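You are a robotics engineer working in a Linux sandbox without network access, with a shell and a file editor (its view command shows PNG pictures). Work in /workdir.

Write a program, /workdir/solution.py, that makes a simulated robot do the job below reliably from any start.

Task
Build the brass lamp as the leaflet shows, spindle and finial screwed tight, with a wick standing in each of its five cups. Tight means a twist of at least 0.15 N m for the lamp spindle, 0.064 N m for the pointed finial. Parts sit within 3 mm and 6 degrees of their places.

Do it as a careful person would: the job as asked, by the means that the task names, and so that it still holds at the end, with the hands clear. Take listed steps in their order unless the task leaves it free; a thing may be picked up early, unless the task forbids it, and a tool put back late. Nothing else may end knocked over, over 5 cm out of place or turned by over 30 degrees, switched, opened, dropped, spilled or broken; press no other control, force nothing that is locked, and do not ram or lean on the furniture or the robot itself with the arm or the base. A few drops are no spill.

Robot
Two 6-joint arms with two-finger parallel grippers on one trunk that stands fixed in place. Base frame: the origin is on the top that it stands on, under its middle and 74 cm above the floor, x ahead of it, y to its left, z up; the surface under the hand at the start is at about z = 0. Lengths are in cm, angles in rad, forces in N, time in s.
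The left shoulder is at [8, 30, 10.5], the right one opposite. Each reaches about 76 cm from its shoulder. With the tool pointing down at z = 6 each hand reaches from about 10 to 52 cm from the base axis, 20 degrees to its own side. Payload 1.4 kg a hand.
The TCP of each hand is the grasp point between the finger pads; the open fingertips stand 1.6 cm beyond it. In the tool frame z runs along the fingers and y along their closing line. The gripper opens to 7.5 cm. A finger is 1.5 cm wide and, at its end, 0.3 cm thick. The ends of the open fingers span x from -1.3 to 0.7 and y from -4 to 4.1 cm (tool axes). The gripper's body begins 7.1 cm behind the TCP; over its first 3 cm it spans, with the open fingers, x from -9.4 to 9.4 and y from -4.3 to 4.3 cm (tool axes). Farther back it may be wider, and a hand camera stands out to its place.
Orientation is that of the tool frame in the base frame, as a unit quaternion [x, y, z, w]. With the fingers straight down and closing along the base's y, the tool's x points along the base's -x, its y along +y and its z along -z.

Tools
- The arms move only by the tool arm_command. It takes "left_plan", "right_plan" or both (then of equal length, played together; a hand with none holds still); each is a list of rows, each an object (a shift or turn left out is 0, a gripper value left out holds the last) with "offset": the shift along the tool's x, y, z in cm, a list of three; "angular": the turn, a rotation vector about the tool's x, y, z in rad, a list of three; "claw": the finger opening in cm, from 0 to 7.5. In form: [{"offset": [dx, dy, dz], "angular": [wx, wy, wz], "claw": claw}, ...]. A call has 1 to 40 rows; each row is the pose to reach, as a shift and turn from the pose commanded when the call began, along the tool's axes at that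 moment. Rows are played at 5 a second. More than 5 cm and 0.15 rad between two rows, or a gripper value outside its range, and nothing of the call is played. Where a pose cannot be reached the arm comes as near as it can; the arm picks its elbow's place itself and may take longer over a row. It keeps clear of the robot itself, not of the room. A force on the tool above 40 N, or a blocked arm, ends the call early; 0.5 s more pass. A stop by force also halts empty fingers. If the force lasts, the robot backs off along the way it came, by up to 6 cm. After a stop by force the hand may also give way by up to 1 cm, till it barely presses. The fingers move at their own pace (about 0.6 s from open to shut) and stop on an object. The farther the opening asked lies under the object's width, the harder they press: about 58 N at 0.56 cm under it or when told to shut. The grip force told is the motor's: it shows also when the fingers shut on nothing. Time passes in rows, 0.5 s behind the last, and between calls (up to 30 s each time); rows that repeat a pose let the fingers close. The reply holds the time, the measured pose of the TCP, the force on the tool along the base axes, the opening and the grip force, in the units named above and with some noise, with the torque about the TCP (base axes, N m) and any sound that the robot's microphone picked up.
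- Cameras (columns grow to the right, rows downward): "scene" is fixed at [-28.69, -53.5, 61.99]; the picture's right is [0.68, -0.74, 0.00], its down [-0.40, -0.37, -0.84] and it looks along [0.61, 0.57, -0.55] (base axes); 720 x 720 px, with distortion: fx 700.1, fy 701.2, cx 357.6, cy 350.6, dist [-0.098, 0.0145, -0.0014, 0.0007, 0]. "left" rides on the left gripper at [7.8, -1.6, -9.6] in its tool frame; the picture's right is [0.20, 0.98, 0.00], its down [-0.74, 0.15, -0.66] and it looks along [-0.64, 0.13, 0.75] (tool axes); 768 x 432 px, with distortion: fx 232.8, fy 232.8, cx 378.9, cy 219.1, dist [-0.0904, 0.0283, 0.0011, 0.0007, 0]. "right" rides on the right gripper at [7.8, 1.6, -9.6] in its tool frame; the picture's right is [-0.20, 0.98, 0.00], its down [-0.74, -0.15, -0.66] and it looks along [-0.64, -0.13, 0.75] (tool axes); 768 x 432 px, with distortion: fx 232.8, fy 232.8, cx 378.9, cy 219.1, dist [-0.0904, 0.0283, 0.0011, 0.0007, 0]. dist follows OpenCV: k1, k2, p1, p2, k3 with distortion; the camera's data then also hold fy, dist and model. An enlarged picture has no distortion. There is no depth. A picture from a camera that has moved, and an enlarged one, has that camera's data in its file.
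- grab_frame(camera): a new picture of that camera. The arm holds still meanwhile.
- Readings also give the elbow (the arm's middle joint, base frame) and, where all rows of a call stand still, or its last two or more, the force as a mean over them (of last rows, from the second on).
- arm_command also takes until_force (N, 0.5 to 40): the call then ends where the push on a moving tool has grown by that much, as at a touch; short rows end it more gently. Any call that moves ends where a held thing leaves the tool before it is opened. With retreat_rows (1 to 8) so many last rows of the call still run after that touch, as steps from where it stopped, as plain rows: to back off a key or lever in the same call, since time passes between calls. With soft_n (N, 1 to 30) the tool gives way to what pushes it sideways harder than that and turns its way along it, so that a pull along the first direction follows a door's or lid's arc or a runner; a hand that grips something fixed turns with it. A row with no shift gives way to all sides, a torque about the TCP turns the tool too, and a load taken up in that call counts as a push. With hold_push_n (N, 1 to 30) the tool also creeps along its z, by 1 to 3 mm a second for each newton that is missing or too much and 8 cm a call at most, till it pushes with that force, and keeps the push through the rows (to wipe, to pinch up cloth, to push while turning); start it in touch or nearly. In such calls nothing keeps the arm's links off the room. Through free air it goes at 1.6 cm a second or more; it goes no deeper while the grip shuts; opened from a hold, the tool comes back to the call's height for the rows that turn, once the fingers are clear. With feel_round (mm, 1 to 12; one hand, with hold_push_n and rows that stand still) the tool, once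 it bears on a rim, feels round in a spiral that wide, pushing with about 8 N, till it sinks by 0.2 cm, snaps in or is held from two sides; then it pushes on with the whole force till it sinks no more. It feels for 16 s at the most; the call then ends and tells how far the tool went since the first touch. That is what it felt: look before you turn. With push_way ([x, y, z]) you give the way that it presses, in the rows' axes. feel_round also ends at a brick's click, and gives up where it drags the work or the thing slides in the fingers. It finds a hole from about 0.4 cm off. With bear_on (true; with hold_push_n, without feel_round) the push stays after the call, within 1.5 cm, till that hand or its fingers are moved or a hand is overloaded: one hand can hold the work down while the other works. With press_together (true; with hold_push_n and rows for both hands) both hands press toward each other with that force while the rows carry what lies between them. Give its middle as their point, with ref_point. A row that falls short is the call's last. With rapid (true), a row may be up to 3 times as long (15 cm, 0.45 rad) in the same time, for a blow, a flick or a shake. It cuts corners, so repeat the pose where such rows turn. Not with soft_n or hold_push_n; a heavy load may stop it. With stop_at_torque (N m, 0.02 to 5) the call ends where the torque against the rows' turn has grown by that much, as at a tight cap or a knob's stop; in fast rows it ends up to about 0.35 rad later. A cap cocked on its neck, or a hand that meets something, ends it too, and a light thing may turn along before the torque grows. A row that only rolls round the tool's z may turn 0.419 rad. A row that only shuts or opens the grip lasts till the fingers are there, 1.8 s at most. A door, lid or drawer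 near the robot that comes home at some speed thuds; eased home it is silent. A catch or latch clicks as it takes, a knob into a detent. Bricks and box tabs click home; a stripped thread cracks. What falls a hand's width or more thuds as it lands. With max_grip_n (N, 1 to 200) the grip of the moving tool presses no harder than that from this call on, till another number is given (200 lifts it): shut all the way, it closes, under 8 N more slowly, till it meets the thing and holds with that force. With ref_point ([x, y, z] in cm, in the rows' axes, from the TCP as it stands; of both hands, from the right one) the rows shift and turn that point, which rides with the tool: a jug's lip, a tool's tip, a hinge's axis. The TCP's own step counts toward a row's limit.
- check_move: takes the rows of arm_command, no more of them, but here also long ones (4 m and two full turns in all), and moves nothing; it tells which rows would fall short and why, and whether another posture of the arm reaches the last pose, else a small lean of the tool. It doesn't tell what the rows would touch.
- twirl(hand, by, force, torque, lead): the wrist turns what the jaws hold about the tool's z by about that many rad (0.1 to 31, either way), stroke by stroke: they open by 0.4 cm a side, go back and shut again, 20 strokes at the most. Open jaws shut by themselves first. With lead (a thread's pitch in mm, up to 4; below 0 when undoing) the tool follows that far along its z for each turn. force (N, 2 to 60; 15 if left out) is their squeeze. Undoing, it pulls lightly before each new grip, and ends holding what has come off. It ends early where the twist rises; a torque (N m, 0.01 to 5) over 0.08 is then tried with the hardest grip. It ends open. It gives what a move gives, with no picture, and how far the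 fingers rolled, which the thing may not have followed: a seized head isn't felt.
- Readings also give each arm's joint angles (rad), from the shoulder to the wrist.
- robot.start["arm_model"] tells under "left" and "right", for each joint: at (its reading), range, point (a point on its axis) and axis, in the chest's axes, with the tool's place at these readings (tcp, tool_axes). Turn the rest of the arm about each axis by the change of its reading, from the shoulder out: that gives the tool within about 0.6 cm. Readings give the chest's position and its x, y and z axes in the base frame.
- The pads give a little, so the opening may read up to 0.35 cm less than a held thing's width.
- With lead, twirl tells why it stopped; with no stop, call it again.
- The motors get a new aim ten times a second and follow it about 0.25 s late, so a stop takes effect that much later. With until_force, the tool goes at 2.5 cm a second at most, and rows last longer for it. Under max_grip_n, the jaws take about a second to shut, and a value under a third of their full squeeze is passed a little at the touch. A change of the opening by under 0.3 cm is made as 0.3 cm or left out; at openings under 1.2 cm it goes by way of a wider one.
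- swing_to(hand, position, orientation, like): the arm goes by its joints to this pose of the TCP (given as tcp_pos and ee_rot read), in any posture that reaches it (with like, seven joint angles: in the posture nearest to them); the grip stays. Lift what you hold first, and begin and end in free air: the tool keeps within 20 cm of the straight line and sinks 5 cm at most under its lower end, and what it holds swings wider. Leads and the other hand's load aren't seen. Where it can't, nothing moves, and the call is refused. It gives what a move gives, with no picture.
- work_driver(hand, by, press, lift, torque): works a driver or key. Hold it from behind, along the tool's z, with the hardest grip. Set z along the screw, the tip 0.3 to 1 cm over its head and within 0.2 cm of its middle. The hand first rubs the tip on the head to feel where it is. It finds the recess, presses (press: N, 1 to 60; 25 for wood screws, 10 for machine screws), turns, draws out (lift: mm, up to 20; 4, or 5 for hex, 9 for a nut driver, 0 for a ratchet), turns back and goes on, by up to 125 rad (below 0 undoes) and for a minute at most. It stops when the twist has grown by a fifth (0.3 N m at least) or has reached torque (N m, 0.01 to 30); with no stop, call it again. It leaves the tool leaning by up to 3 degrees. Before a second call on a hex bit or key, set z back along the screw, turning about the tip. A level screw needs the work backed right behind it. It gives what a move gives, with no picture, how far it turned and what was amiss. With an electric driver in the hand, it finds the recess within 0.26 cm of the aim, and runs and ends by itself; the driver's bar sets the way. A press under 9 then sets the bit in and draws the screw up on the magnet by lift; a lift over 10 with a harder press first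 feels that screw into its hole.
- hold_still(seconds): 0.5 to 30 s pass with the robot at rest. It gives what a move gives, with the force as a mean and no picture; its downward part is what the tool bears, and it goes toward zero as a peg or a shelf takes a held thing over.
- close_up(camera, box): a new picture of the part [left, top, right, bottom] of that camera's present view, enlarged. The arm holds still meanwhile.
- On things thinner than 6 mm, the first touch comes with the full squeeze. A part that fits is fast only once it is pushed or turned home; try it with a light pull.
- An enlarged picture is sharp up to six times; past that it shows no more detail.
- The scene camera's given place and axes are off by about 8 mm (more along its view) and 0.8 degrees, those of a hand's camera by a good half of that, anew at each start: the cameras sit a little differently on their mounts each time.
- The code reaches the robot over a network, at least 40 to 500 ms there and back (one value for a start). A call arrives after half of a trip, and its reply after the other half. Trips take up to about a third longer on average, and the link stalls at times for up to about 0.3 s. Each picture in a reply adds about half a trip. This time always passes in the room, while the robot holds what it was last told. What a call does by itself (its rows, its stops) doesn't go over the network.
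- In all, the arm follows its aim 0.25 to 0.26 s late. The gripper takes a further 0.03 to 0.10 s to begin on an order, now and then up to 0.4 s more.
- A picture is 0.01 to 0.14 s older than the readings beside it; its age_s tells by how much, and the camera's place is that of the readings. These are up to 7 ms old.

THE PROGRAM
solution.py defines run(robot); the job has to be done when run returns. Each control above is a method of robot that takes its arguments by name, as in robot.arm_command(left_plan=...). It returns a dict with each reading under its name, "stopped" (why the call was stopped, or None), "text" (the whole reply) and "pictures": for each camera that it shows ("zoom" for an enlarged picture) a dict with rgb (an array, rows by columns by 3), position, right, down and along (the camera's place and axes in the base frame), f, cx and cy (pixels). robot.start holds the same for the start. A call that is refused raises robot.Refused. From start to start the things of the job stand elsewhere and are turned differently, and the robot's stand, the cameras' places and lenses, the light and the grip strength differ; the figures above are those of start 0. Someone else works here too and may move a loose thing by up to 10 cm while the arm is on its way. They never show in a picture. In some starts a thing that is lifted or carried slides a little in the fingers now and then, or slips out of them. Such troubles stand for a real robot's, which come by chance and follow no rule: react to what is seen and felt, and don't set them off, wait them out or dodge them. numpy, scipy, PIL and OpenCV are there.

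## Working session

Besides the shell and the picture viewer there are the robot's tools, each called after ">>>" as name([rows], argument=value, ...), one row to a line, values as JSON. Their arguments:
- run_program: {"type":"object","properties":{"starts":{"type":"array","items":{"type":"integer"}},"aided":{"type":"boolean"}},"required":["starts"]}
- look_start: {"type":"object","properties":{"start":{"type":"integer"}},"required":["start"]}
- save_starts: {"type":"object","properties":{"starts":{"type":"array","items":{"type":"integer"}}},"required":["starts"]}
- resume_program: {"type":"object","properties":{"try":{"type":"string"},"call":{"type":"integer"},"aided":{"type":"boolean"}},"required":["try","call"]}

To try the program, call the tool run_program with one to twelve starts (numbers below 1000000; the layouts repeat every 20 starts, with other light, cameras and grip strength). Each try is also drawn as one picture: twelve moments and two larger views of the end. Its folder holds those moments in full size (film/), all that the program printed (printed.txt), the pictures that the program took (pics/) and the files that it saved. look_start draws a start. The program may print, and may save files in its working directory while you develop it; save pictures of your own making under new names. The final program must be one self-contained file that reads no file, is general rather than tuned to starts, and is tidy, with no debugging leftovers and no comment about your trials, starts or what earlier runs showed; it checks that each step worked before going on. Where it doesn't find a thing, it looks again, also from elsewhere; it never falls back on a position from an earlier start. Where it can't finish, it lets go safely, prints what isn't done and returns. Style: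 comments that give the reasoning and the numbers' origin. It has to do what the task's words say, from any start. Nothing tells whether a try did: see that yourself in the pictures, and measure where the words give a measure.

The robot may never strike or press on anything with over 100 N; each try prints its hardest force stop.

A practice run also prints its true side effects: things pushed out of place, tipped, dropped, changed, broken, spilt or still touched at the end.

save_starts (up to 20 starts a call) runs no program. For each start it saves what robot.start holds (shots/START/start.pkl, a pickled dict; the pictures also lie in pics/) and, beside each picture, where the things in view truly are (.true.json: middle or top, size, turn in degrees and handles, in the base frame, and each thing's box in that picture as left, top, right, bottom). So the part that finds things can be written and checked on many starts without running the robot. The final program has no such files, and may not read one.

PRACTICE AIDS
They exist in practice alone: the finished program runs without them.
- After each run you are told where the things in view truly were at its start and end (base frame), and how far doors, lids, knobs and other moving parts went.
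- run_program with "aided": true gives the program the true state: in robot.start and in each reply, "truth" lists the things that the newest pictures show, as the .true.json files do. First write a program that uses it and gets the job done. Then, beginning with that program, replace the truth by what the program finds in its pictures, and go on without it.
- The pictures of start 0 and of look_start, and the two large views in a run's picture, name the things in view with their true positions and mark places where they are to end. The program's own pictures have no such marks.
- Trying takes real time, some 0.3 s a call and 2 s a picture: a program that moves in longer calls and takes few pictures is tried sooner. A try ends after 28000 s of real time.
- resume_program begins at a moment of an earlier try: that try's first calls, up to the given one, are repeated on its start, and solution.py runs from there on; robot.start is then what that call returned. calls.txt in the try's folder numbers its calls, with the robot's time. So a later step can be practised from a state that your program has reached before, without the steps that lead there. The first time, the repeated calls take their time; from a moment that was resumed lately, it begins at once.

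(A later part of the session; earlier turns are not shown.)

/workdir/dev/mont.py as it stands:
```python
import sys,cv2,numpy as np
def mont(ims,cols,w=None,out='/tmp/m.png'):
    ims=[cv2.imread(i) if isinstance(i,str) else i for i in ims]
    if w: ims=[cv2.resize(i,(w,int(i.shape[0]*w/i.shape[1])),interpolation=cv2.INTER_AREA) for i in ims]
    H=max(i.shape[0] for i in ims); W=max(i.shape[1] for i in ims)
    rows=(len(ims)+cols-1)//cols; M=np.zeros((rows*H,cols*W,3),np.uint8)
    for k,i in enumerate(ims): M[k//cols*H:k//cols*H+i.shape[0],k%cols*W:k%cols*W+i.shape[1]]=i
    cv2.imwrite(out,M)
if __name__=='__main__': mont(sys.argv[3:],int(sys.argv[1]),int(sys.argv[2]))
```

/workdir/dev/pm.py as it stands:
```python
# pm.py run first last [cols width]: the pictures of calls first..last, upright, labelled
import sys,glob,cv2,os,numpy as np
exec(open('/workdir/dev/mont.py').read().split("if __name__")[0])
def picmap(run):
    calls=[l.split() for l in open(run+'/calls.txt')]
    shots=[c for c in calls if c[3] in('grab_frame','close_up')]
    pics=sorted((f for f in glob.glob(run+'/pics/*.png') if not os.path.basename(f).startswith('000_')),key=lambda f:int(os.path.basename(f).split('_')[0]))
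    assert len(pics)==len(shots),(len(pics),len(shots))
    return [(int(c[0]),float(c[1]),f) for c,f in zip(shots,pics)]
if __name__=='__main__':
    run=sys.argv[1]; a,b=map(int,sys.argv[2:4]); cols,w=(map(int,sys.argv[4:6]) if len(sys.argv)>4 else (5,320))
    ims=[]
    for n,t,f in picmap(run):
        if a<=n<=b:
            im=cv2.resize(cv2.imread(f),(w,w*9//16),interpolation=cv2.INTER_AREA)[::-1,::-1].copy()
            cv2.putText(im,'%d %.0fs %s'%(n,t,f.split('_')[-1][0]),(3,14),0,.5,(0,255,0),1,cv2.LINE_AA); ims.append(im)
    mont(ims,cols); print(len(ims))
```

View /workdir/runs/032_start124/film.png

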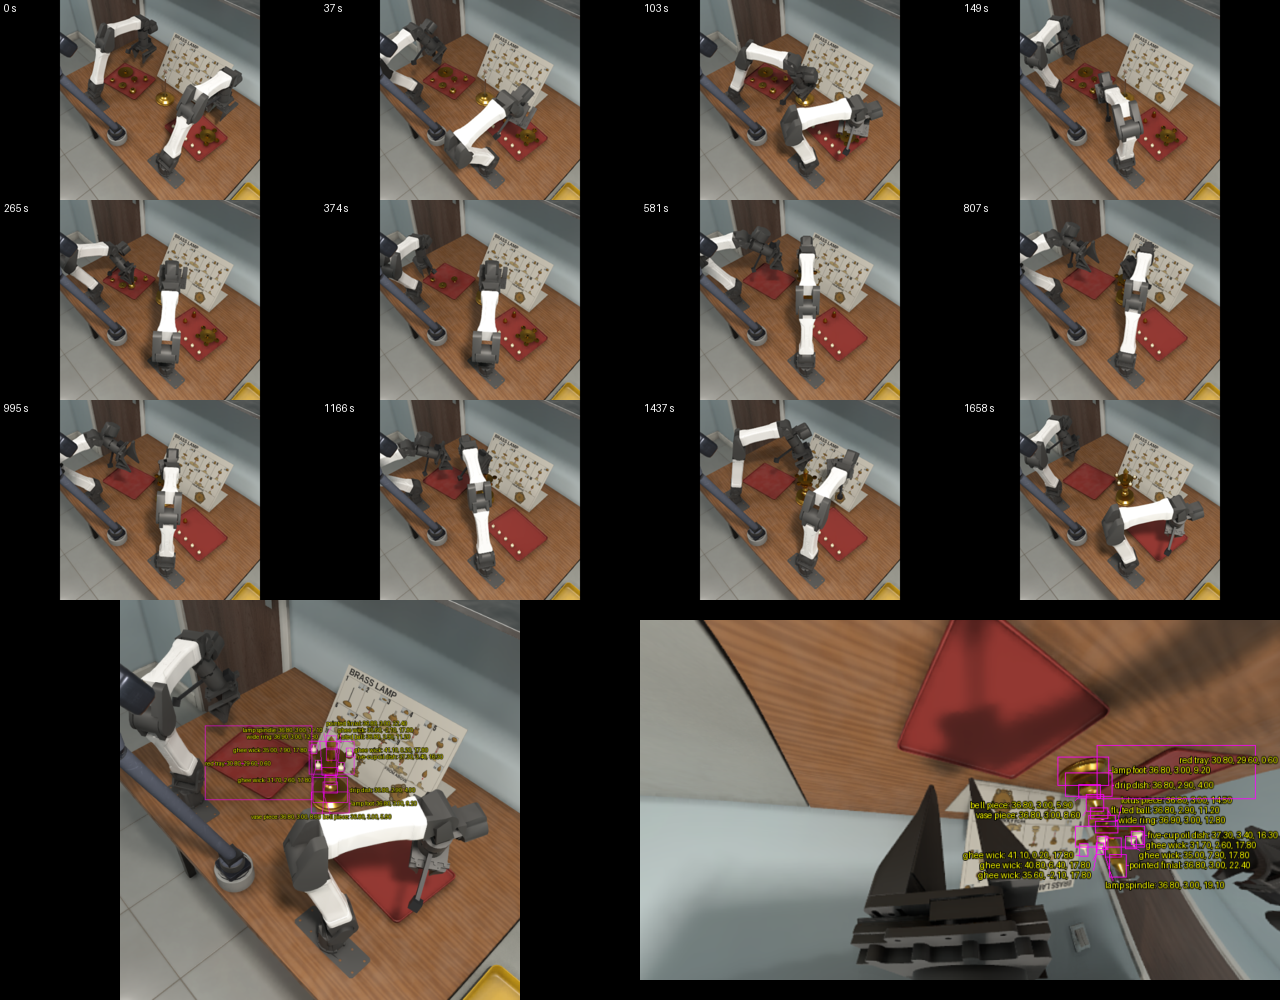

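View /workdir/runs/032_start127/film.png

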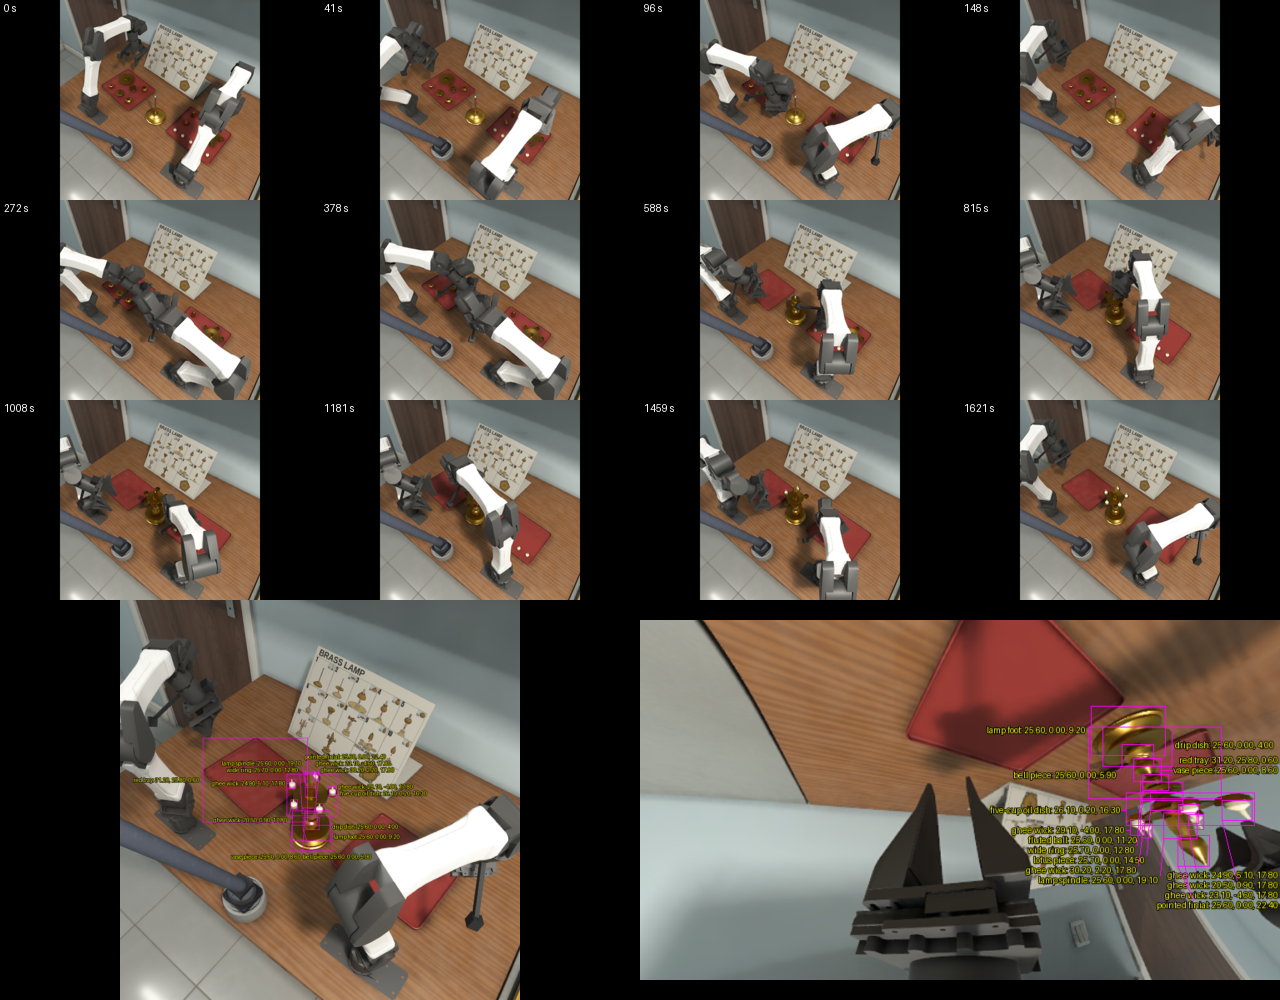

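```bash
cd /workdir; sed -n 1655,1690p solution.py; sed -n 2240,2272p solution.py; for r in 031_start116 031_start119 031_start121 032_start124 032_start123; do echo "== $r"; awk '{c=substr($4,1,1); if($4=="close_up")c="z"; if($4=="check_move")c="k"; if ($2>900) {if (NR%50==0) printf "[%d]",$1; printf "%s",c}} END{print ""}' runs/$r/calls.txt; done
```

```text
                found.append((3 * min(room, 0.85) - 0.3 * turn + worth(G), G))
        return [G for _, G in sorted(found, key=lambda pair: -pair[0])]

    def look_at(self, arm, thing, points, margin):
        view = self.look(arm, points[::4], margin).trusting()
        view.blinds += [(t.shape, inverse(view.pose) @ t.pose) for t in self.loose + self.lamp() if t is not thing]
        return view

    def check_round(self, arm):
        """Makes sure that the loose things near the hand still stand where they did."""
        view = self.look(arm)
        self.refresh([view])
        for thing in self.loose:
            if norm(thing.place - view.pose[:3, 3]) < 25:
                fit = Fit([(view, thing.shape)], lambda x: [inverse(view.pose) @ shifted(thing.pose, x)],
                          np.zeros(3), [0.3, 0.3, 0.15], (6, 4, 3), count=60)
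                if fit.points[0] >= 25 and fit.support[0] < 0.2:
                    raise Gone(thing)

    def check_place(self, arm, thing):
        """Measures a loose thing afresh from where the hand is."""
        view = self.look_at(arm, thing, thing.points, 0.8)
        before = inverse(view.pose) @ thing.pose
        start = (view.pose @ best_shift(view, thing.shape, before, 0.5 / norm(before[:3, 3]))[0])[:3, 3] - thing.place

        def pose(x):
            return shifted(turned(thing.pose, x[3] * UP, apply(thing.pose, thing.shape.centre)), x[:3])
        fit = Fit([(view, thing.shape)], lambda x: [inverse(view.pose) @ pose(x)],
                  np.zeros(4), [0.3, 0.3, 0.1, 0.1], NARROW[1:], x=np.r_[start, 0])
        if fit.share >= CLEAR:
            thing.pose = pose(fit.x)
        elif len(outline(thing.shape, before, view)[0]) >= GLIMPSE:  # or else a neighbour hides it from here
            raise Gone(thing)

    def check_hold(self, arm):
        """Measures how the part lies between the fingers, which leave it free to slide along the pads
        """Grips a wick that does not stand in its cup, as it may have caught on the rim, from the pose that
        let it go: an arm repeats that to a millimetre or two."""
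        arm, pose, held = self.releases[part]
        gaps = [gap for gap in (4.2, 3.7, 3.2) if self.own_space(arm, gap).least([raised(pose, z) for z in (0.6, 2.0)]) > 0.3]
        self.jaws(arm, max(gaps + [WICK.width + 1.0]), 200)
        self.travel(arm, raised(pose, 3.0), [pose])
        for height in (1.2, 0.15):
            self.correct(arm, raised(pose, height))
        self.trim(arm, PAD, apply(pose, PAD), 0.1)
        self.jaws(arm, 0.0, WICK.squeeze)
        arm.held = held
        self.built.remove(part)
        del self.releases[part]
        if self.lost(arm):
            self.let_go(arm, 1.0)
            self.retreat(arm)

    def locate(self, part, heights=(0.0,), turned_by=(0.0,)):
        """Looks for a part of the lamp, from other places too if need be; see inspect."""
        aside = 0.4 if part.shape is WICK else 0.3  # the task allows 3 mm and 6 degrees; a wick has play in its cup
        for look, arm in enumerate((self.worker, self.worker, self.other(self.worker))):
            if look:
                self.view_lamp(arm, part)
            # One camera alone cannot tell that a wick leans along its line of sight.
            both = part.shape is WICK or (not look and self.other(arm).watching and part.place[2] > 13)
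            for above in heights:
                found = self.inspect([arm, self.other(arm)] if both else [arm], part, above, turned_by)
                if found and found[1][2] < max(heights) + 0.3 and norm(found[1][:2]) < aside and found[2] < 6:
                    return found
        raise Gone(part)

    def sweep(self, arm, kind, place, tilt):
        """The headings between which the hand can swing round a part on the lamp, the higher first."""
== 031_start116
aaaaaaaaaaaaaaaaaaaaaaaazaaaaaaaaaaaaaazzag[550]kakggzazaaaaazgkazazzaaazzaazzazzaaazzagkazzazzaaa[600]aaaaaaaaaaaaaaaaaaaaaazaaaaaaaaaaaaaaaaaaaaaaaaaaa[650]aazaaaaaaaaaaaaaaaaaaaaaaaaaazaaaaaaaaaaaaaaazzagk[700]aagkakggzazaaaazgkazazzaaazzazzaazzagkaagkakggagka[750]gzgkagzgkagzagkakggzazaaaaazgkazazzaaazzazzaazzagk[800]aagkakggzazaaazgkazazzaazzazzaazzagkakggzazaaaazgk[850]azazzaazzazzaazzagkakggzazaaaazgkazazzaazzazzaazzz[900]zzzzzzzgkagka
== 031_start119
aaaaaaaaaaaaaaazzag[550]kakggzazaaazgkazazzaaazzaazzazzaaazzagkazzazzaaaaa[600]aaaaaaaaaaaaaaaaaaaazaaaaaaaaaaaaaaaaaaaaaaaazaaaa[650]aaaaaaaaaaaaaaaaaaaazaaaaaaaaaaaaaaazzagkaagkakggz[700]azaaaaazgkazazzaaazzazzaazzagkazzagkazzagkaaaaaaag[750]kakgaaaaagkagzgkagzgkagzagkaagkakggzazaaaaazgkazaz[800]zaaazzazzaazzagkaagkakggzazaaaazgkazazzaaazzaazzaa[850]zzagkaagkakggzazaaaaazgkazazzaazzaazzaazzagkakggza[900]zaaaaazgkazazzaaazzazzaazzagkakggzazaaaazgkakgaaaa[950]agkagzgkagzgkagzagkaagkakggzazaaazgkaagkazazzaaazz[1000]aazzaazzzzzzagkazzzzzzgkagka
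== 031_start121
aaaaaaaaaaaaaaaaaaaaaaaaa[550]zaaaaaaaaaaaaaazzagkakggzazaaaaazgkazazzaaazzazzaz[600]azzaazzazzazgkaagkazazzaaazzazzazazzaaazzaazzazzaa[650]azzagkaagkazzazzaaaaaaaaaaaaaaaaaaaaaaaaaaaazaaaaa[700]aaaaaaaaaaaaaaaaaaaaazaaaaaaaaaaaaaaaaaaaaaaaaaaaa[750]zaaaaaaaaaaaaaaaazzagkaagkakggzazaaaazgkazazzaaazz[800]aazzazzaazzagkaagkakggzazaaaaazgkazazzazzaazzaazza[850]gkaagkakggzazaaaaazgkazazzaaazzazzaazzagkakggagkag[900]zgkagzgkagzagkaagkakggzazaaaazgkazazzaazzaazzaazza[950]gkakggzazaaaazgkazazzaaazzaazzaazzzzzzzzagkazzzzgk[1000]agka
== 032_start124
aaaaaaaaaaaaaaaaaaaaaaaaaaaaaz[600]aaaaaaaaaaaaaaazzagkaagkakggzazaaaaazgkazazzazzazz[650]azzaaazzagkaagkazzazzaaaaaaaaaaaaaaaaaaaaaaaaaaaaz[700]aaaaaaaaaaaaaaaaaaaaaaaaaazaaaaaaaaaaaaaaaaaaaaaaa[750]aaazaaaaaaaazaaaaaaaaaaaaaaaaazzagkaagkakggzazaaaa[800]zgkazazzaazzazzaazzagkaagkakggagkagzgkagzgkagzagka[850]agkakggzazaaaazgkazazzaaazzazzaazzagkakggzazaaaaaz[900]gkazazzaaazzaazzazzaazzagkakggzazaaaaazgkazazzaaaz[950]zaazzaazzagkakggzazaaaaazgkazazzazzazzaazzzzzzzzzz[1000]gkagka
== 032_start123
a[550]gkakggzazaaaazgkazazzaaazzaazzazzaaazzagkazzazzaaa[600]aaaaaaaaaaaaaaaaaaaaaaazaaaaaaaaaaaaaaaaaaaaaaaaaa[650]aaazaaaaaaaaaaaaaaaaaaaaaaaaaaaazaaaaaaaaaaaaaazza[700]gkaagkakggzazaaaaazgkazazzaaazzazzaazzagkaagkakggz[750]azaaaaazgkazazzaazzaazzaazzagkaagkakggzazaaaazgkaz[800]azzaaazzazzazzaazzagkakggzazaaaazgkazazzaaazzaazza[850]zzaazzagkakggzazaaaazgkazazzaazzaazzazzaazzzzzzzzz[900]zgkagka
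```

```bash
cd /workdir; python3 dev/pm.py runs/031_start119 716 770 5 320; cp /tmp/m.png /tmp/m119.png; python3 dev/pm.py runs/031_start116 733 752 3 520; cp /tmp/m.png /tmp/m116.png;  python3 dev/pm.py runs/031_start121 884 905 3 520; cp /tmp/m.png /tmp/m121.png; python3 dev/pm.py runs/032_start124 818 840 3 520; cp /tmp/m.png /tmp/m124.png
```

```text
22
10
11
11
```

View /tmp/m119.png

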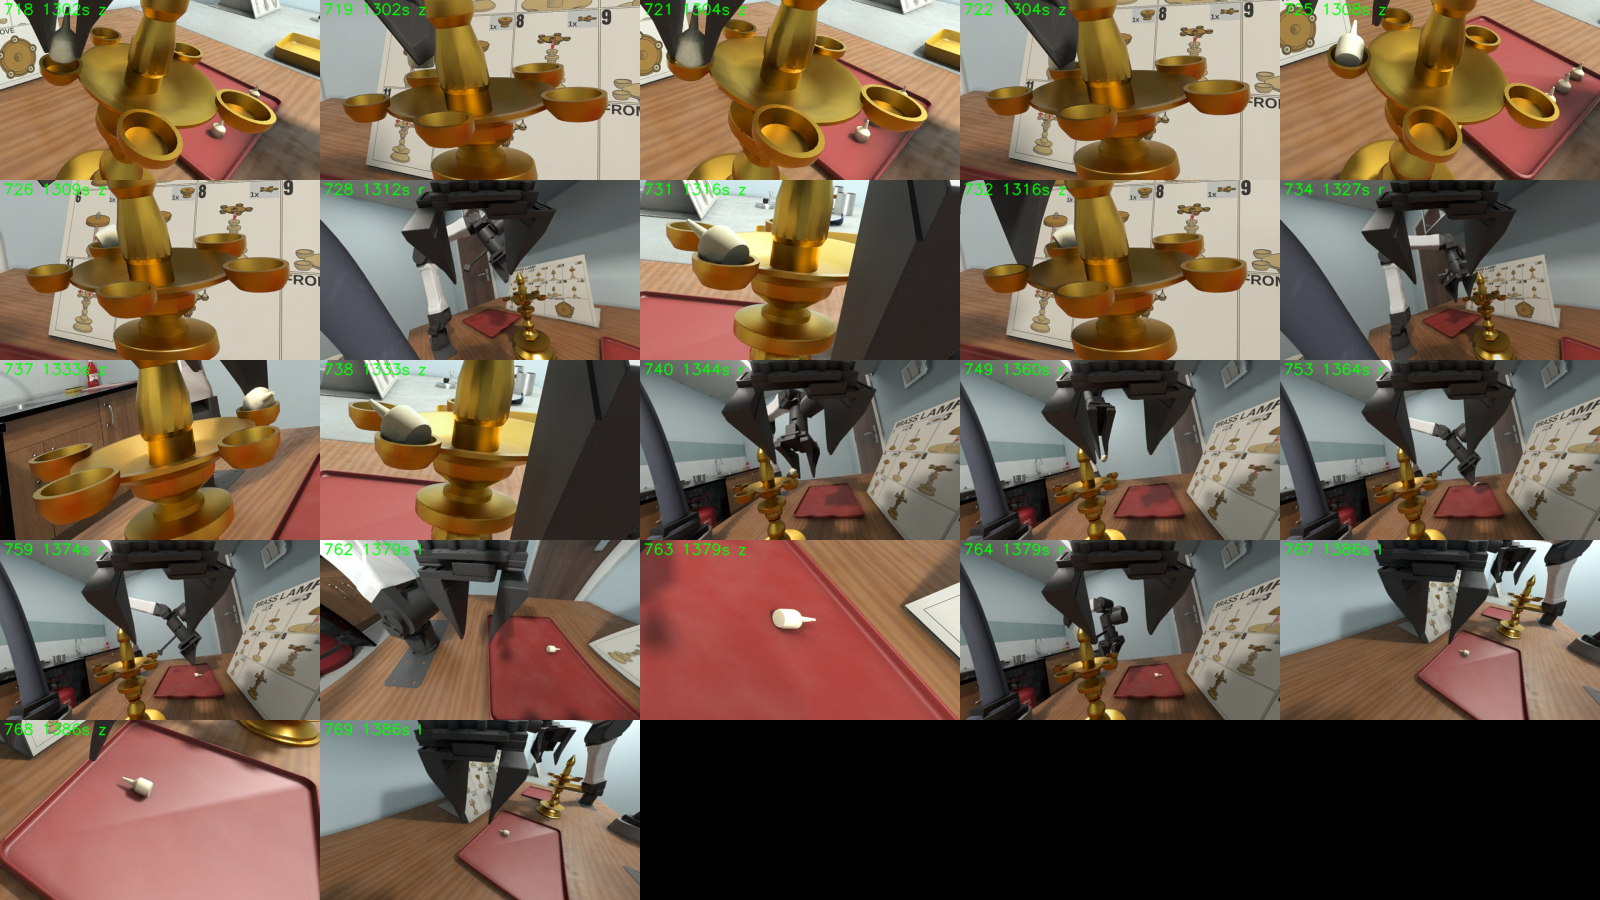

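View /tmp/m116.png

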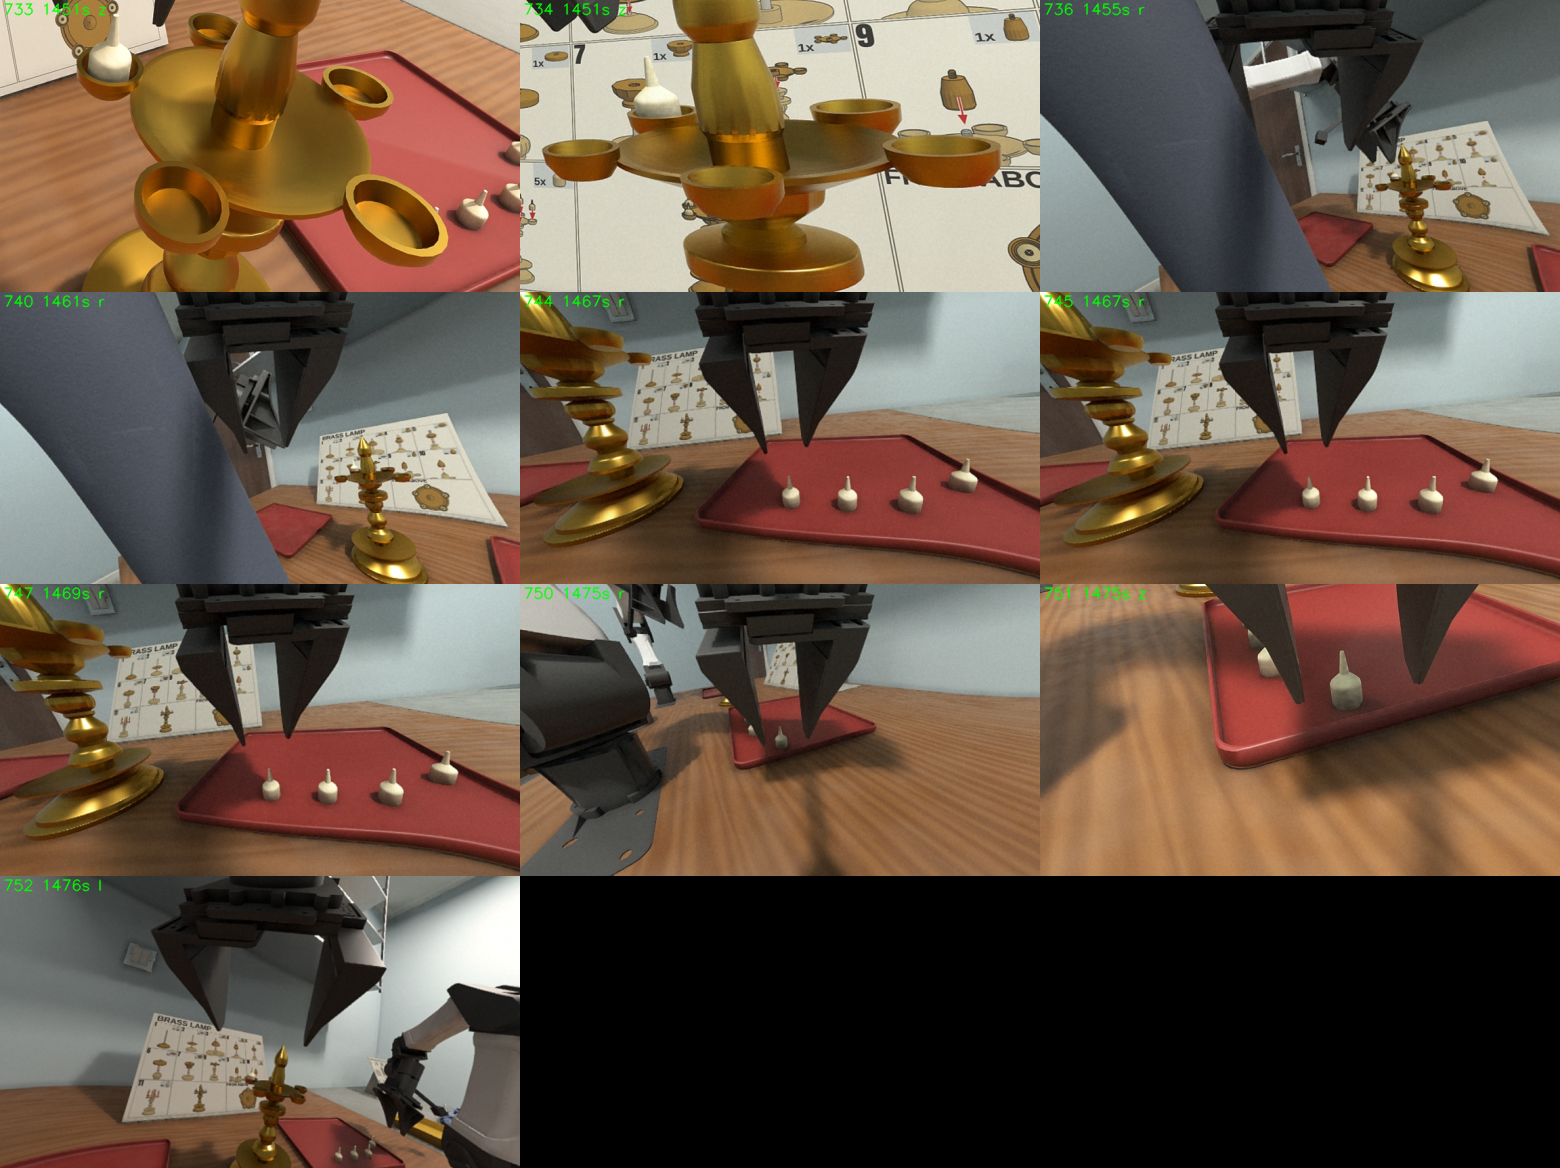

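View /tmp/m124.png

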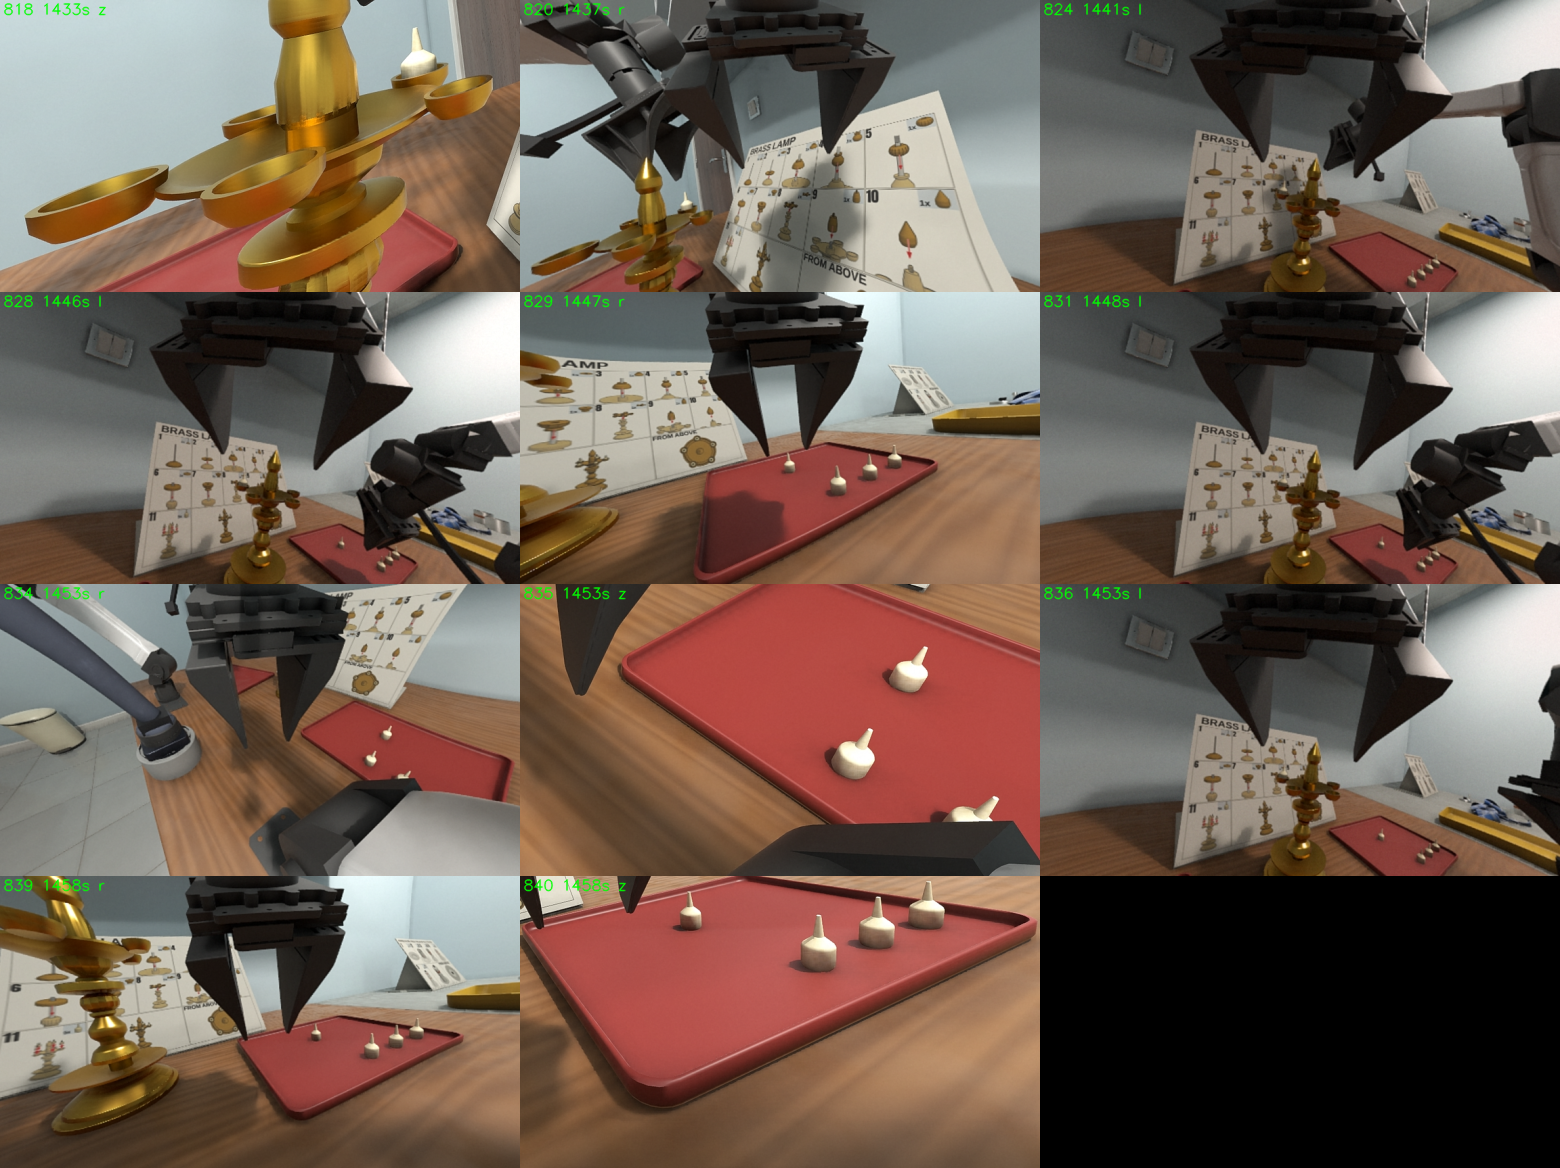

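View /tmp/m121.png

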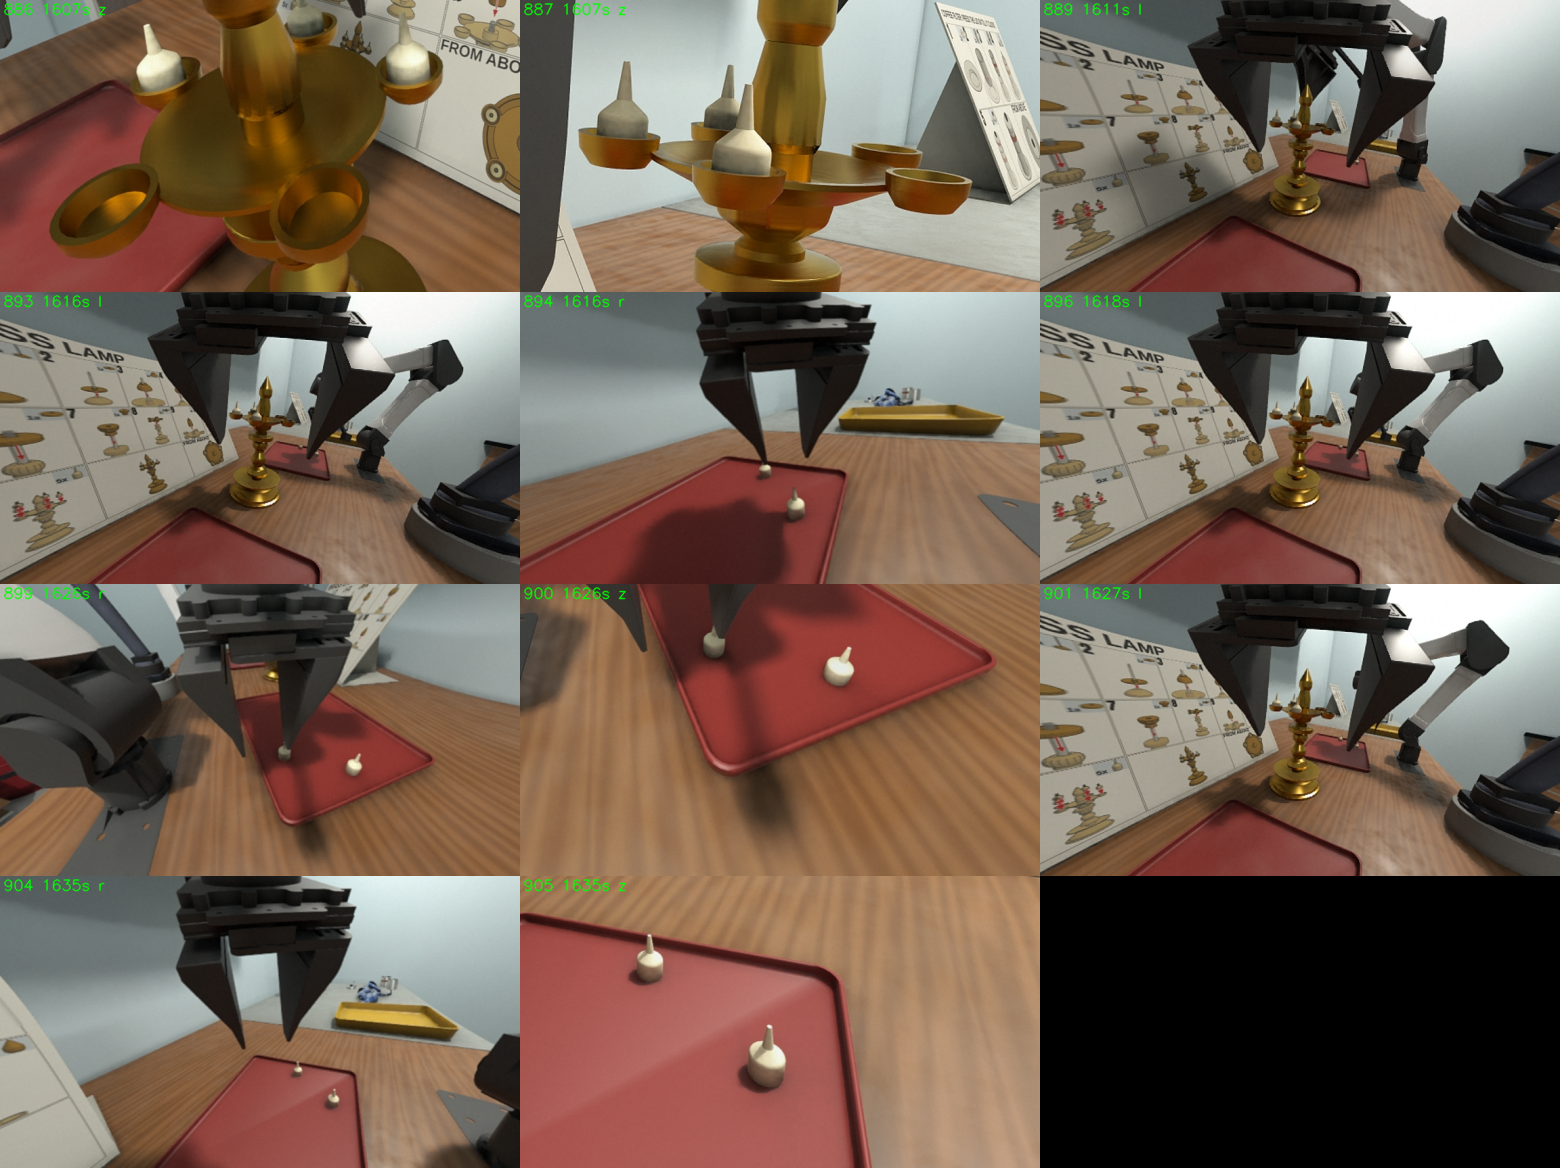

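```bash
cd /workdir; awk '{c=substr($4,1,1); if($4=="close_up")c="z"; if($4=="check_move")c="k"; if ($2<800) {if (NR%50==0) printf "[%d]",$1; printf "%s",c}} END{print ""}' runs/032_start127/calls.txt; python3 - <<'E'
import re
s=''.join({'close_up':'z','check_move':'k'}.get(l.split()[3],l.split()[3][0]) for l in open('/workdir/runs/032_start127/calls.txt'))
print([m.start()+1 for m in re.finditer('ggagkagz|gagkagzgk',s)])
E
cmp solution.py /tmp/final_031.py && cmp solution.py runs/032_start127/solution.py && echo final; grep -nE "open\(|pickle|np\.load|imwrite|truth" solution.py; grep -niE "#.*(trial|earlier run|start [0-9]+)" solution.py
```

```text
kagkagkagkagkagkagkagkagkagkagkagkaggkaagkagzgkaa[50]gzgkagzgkagzgkagzgkagzgkagzgkagzgkaagkagzgkaagzgka[100]gzgkagzgkagzgkagzgkagzgkagzgkaagkaagkakgzazaaaazka[150]zazzaazzaazzazaaazagkakggzazaaaaazgkazazzaaazzazza[200]zaaazagkakgzazaaaazkazazzaaazzazzazaaazagkakggzaza[250]aaaazgkazazzaazzazzazaaazagkakggzazaaaazgkazazzaaz[300]zazzazaaazagkakggzazaaaaazgkazazzaaazzazzazaaazzag[350]kaagkakggagkagzgkagzgkagzagkakggzazaaaazgkazazzaaa[400]zzazzazaaazzagkakggzazaaaazgkazazzaaazzaazzazzaaaz[450]zagkaagkazzazzaaaaaaaaaaaaaaaaaaaaaaaaaz
[357]
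final
```

```bash
cd /workdir; python3 dev/pm.py runs/032_start127 349 376 4 400
```

```text
14
```

View /tmp/m.png

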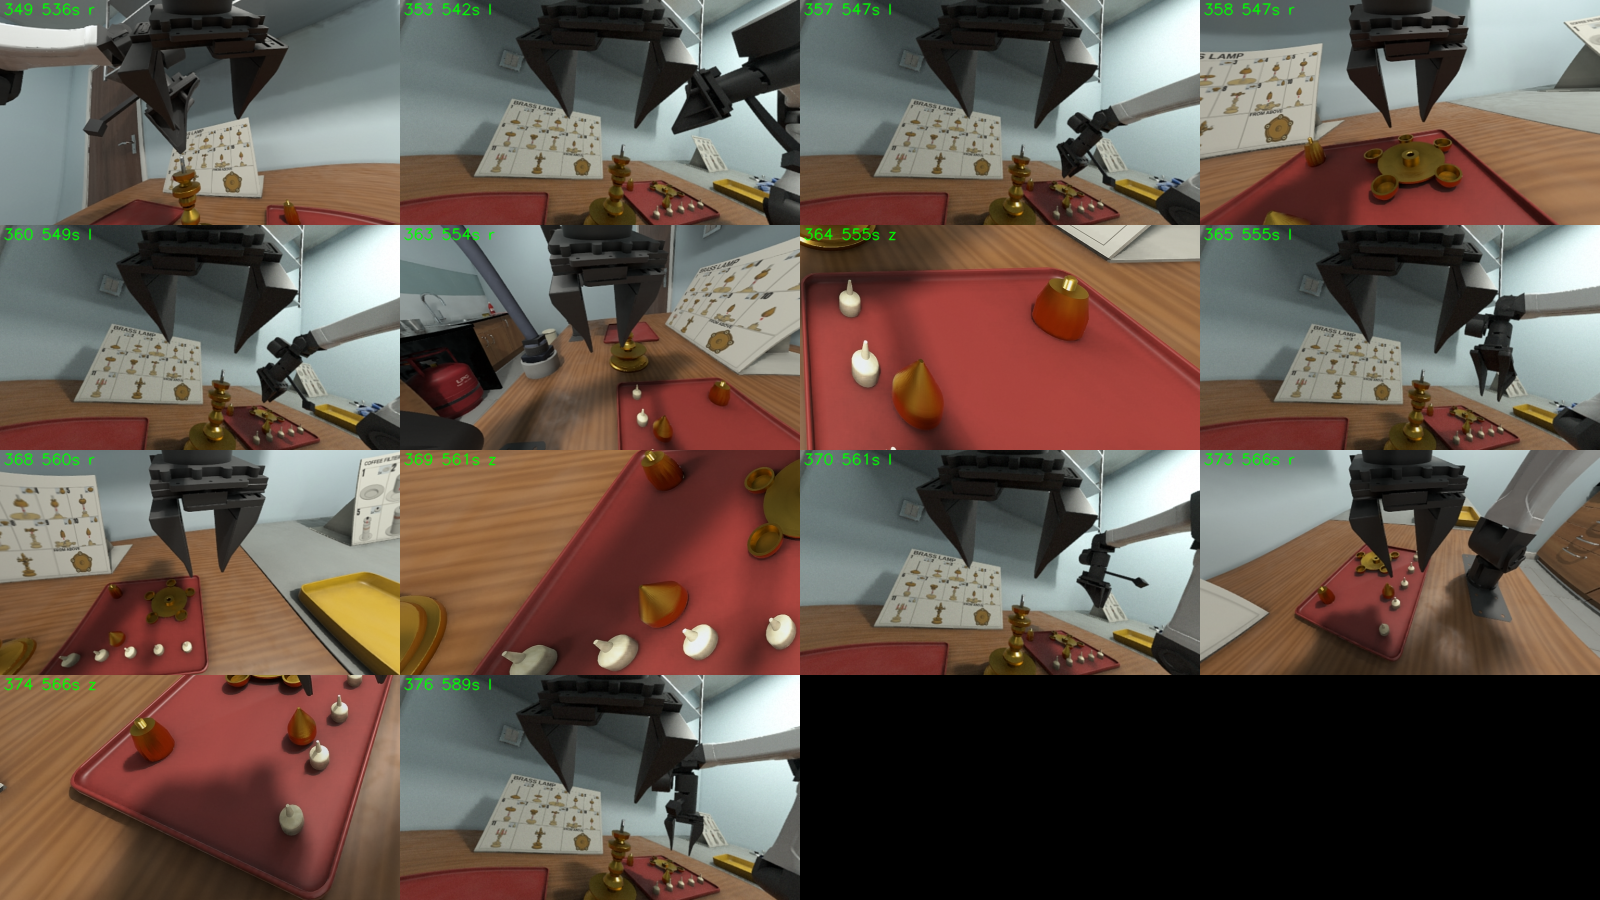

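```bash
cd /workdir; for r in runs/*; do s=$(grep -c "truth" $r/solution.py 2>/dev/null); n=$(wc -l < $r/calls.txt 2>/dev/null); echo "$(basename $r) truth=$s calls=$n | $(grep -E 'lamp is built|Stopped' $r/printed.txt 2>/dev/null | tail -1 | cut -c1-70)"; done | awk -F_ '$1>=17' | tail -90; ls dev | grep -iE "note|log|md"
```

```text
017_start20 truth=0 calls=103 | 
017_start21 truth=0 calls=1097 | 
017_start22 truth=0 calls=177 | 
017_start23 truth=0 calls=411 | 
017_start24 truth=0 calls=1266 | 
017_start25 truth=0 calls=1642 | 
017_start26 truth=0 calls=136 | 
017_start27 truth=0 calls=1206 | 
018_start27 truth=2 calls=701 | 
019_start0 truth=0 calls=700 | 
020_start28 truth=0 calls= | 
020_start29 truth=0 calls=855 | 
020_start30 truth=0 calls=929 | 
020_start31 truth=0 calls= | 
020_start32 truth=0 calls=919 | 
020_start33 truth=0 calls=854 | 
020_start34 truth=0 calls=107 | 
020_start35 truth=0 calls=1048 | 
020_start36 truth=0 calls= | 
020_start37 truth=0 calls= | 
020_start38 truth=0 calls=97 | 
020_start46 truth=0 calls=937 | 
021_start40 truth=0 calls=893 | Stopped, because there is no way to take the ghee wick. Not in place: 
021_start47 truth=0 calls=872 | 
021_start48 truth=0 calls=984 | 
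021_start51 truth=0 calls=918 | 
021_start54 truth=0 calls=1091 | 
021_start56 truth=0 calls=894 | 
021_start57 truth=0 calls=931 | 
021_start58 truth=0 calls=918 | 
022_start30 truth=0 calls=1053 | 
022_start38 truth=0 calls=907 | 
022_start40 truth=0 calls=955 | 
022_start41 truth=0 calls=903 | 
022_start42 truth=0 calls=958 | 
022_start43 truth=0 calls=1126 | 
022_start44 truth=0 calls=925 | 
022_start45 truth=0 calls=874 | 
023_start63 truth=0 calls=896 | 
023_start66 truth=0 calls=1111 | 
023_start67 truth=0 calls=920 | 
023_start69 truth=0 calls=1024 | 
023_start71 truth=0 calls=907 | 
023_start73 truth=0 calls=893 | 
023_start75 truth=0 calls=896 | 
023_start79 truth=0 calls=882 | 
024_start100 truth=0 calls=2625 | Stopped, because there is no way to take the pointed finial. Not in pl
024_start101 truth=0 calls=954 | The lamp is built.
024_start102 truth=0 calls=891 | The lamp is built.
024_start103 truth=0 calls=912 | The lamp is built.
024_start104 truth=0 calls=1034 | The lamp is built.
024_start105 truth=0 calls=894 | The lamp is built.
024_start106 truth=0 calls=1052 | The lamp is built.
024_start107 truth=0 calls=891 | The lamp is built.
025_start102 truth=1 calls=733 | 
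025_start105 truth=1 calls=497 | 
025_start107 truth=1 calls=479 | 
026_start102 truth=1 calls=776 | 
026_start82 truth=1 calls=533 | 
027_start108 truth=0 calls=972 | The lamp is built.
027_start109 truth=0 calls=897 | The lamp is built.
027_start110 truth=0 calls=2518 | Stopped, because the ghee wick is not found. Not in place: ghee wick.
027_start111 truth=0 calls=932 | The lamp is built.
027_start112 truth=0 calls=983 | The lamp is built.
027_start113 truth=0 calls=936 | The lamp is built.
027_start114 truth=0 calls=1173 | The lamp is built.
027_start115 truth=0 calls=910 | The lamp is built.
028_start89 truth=1 calls=1223 | The lamp is built.
028_start90 truth=1 calls=1317 | The lamp is built.
029_start91 truth=1 calls=2588 | Stopped, because the ghee wick is not found. Not in place: ghee wick.
029_start92 truth=1 calls=2759 | The lamp is built.
029_start93 truth=1 calls=2638 | Stopped, because the ghee wick is not found. Not in place: ghee wick, 
030_start0 truth=0 calls=6 | 
031_start116 truth=0 calls=912 | The lamp is built.
031_start117 truth=0 calls=926 | The lamp is built.
031_start118 truth=0 calls=909 | The lamp is built.
031_start119 truth=0 calls=1027 | The lamp is built.
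031_start120 truth=0 calls=986 | The lamp is built.
031_start121 truth=0 calls=1003 | The lamp is built.
032_start122 truth=0 calls=1051 | The lamp is built.
032_start123 truth=0 calls=906 | The lamp is built.
032_start124 truth=0 calls=1005 | The lamp is built.
032_start125 truth=0 calls=951 | The lamp is built.
032_start126 truth=0 calls=1027 | The lamp is built.
032_start127 truth=0 calls=893 | The lamp is built.
logger.pybash: runs/002_start1/calls.txt: No such file or directory
bash: runs/020_start28/calls.txt: No such file or directory
bash: runs/020_start31/calls.txt: No such file or directory
bash: runs/020_start36/calls.txt: No such file or directory
bash: runs/020_start37/calls.txt: No such file or directory
```

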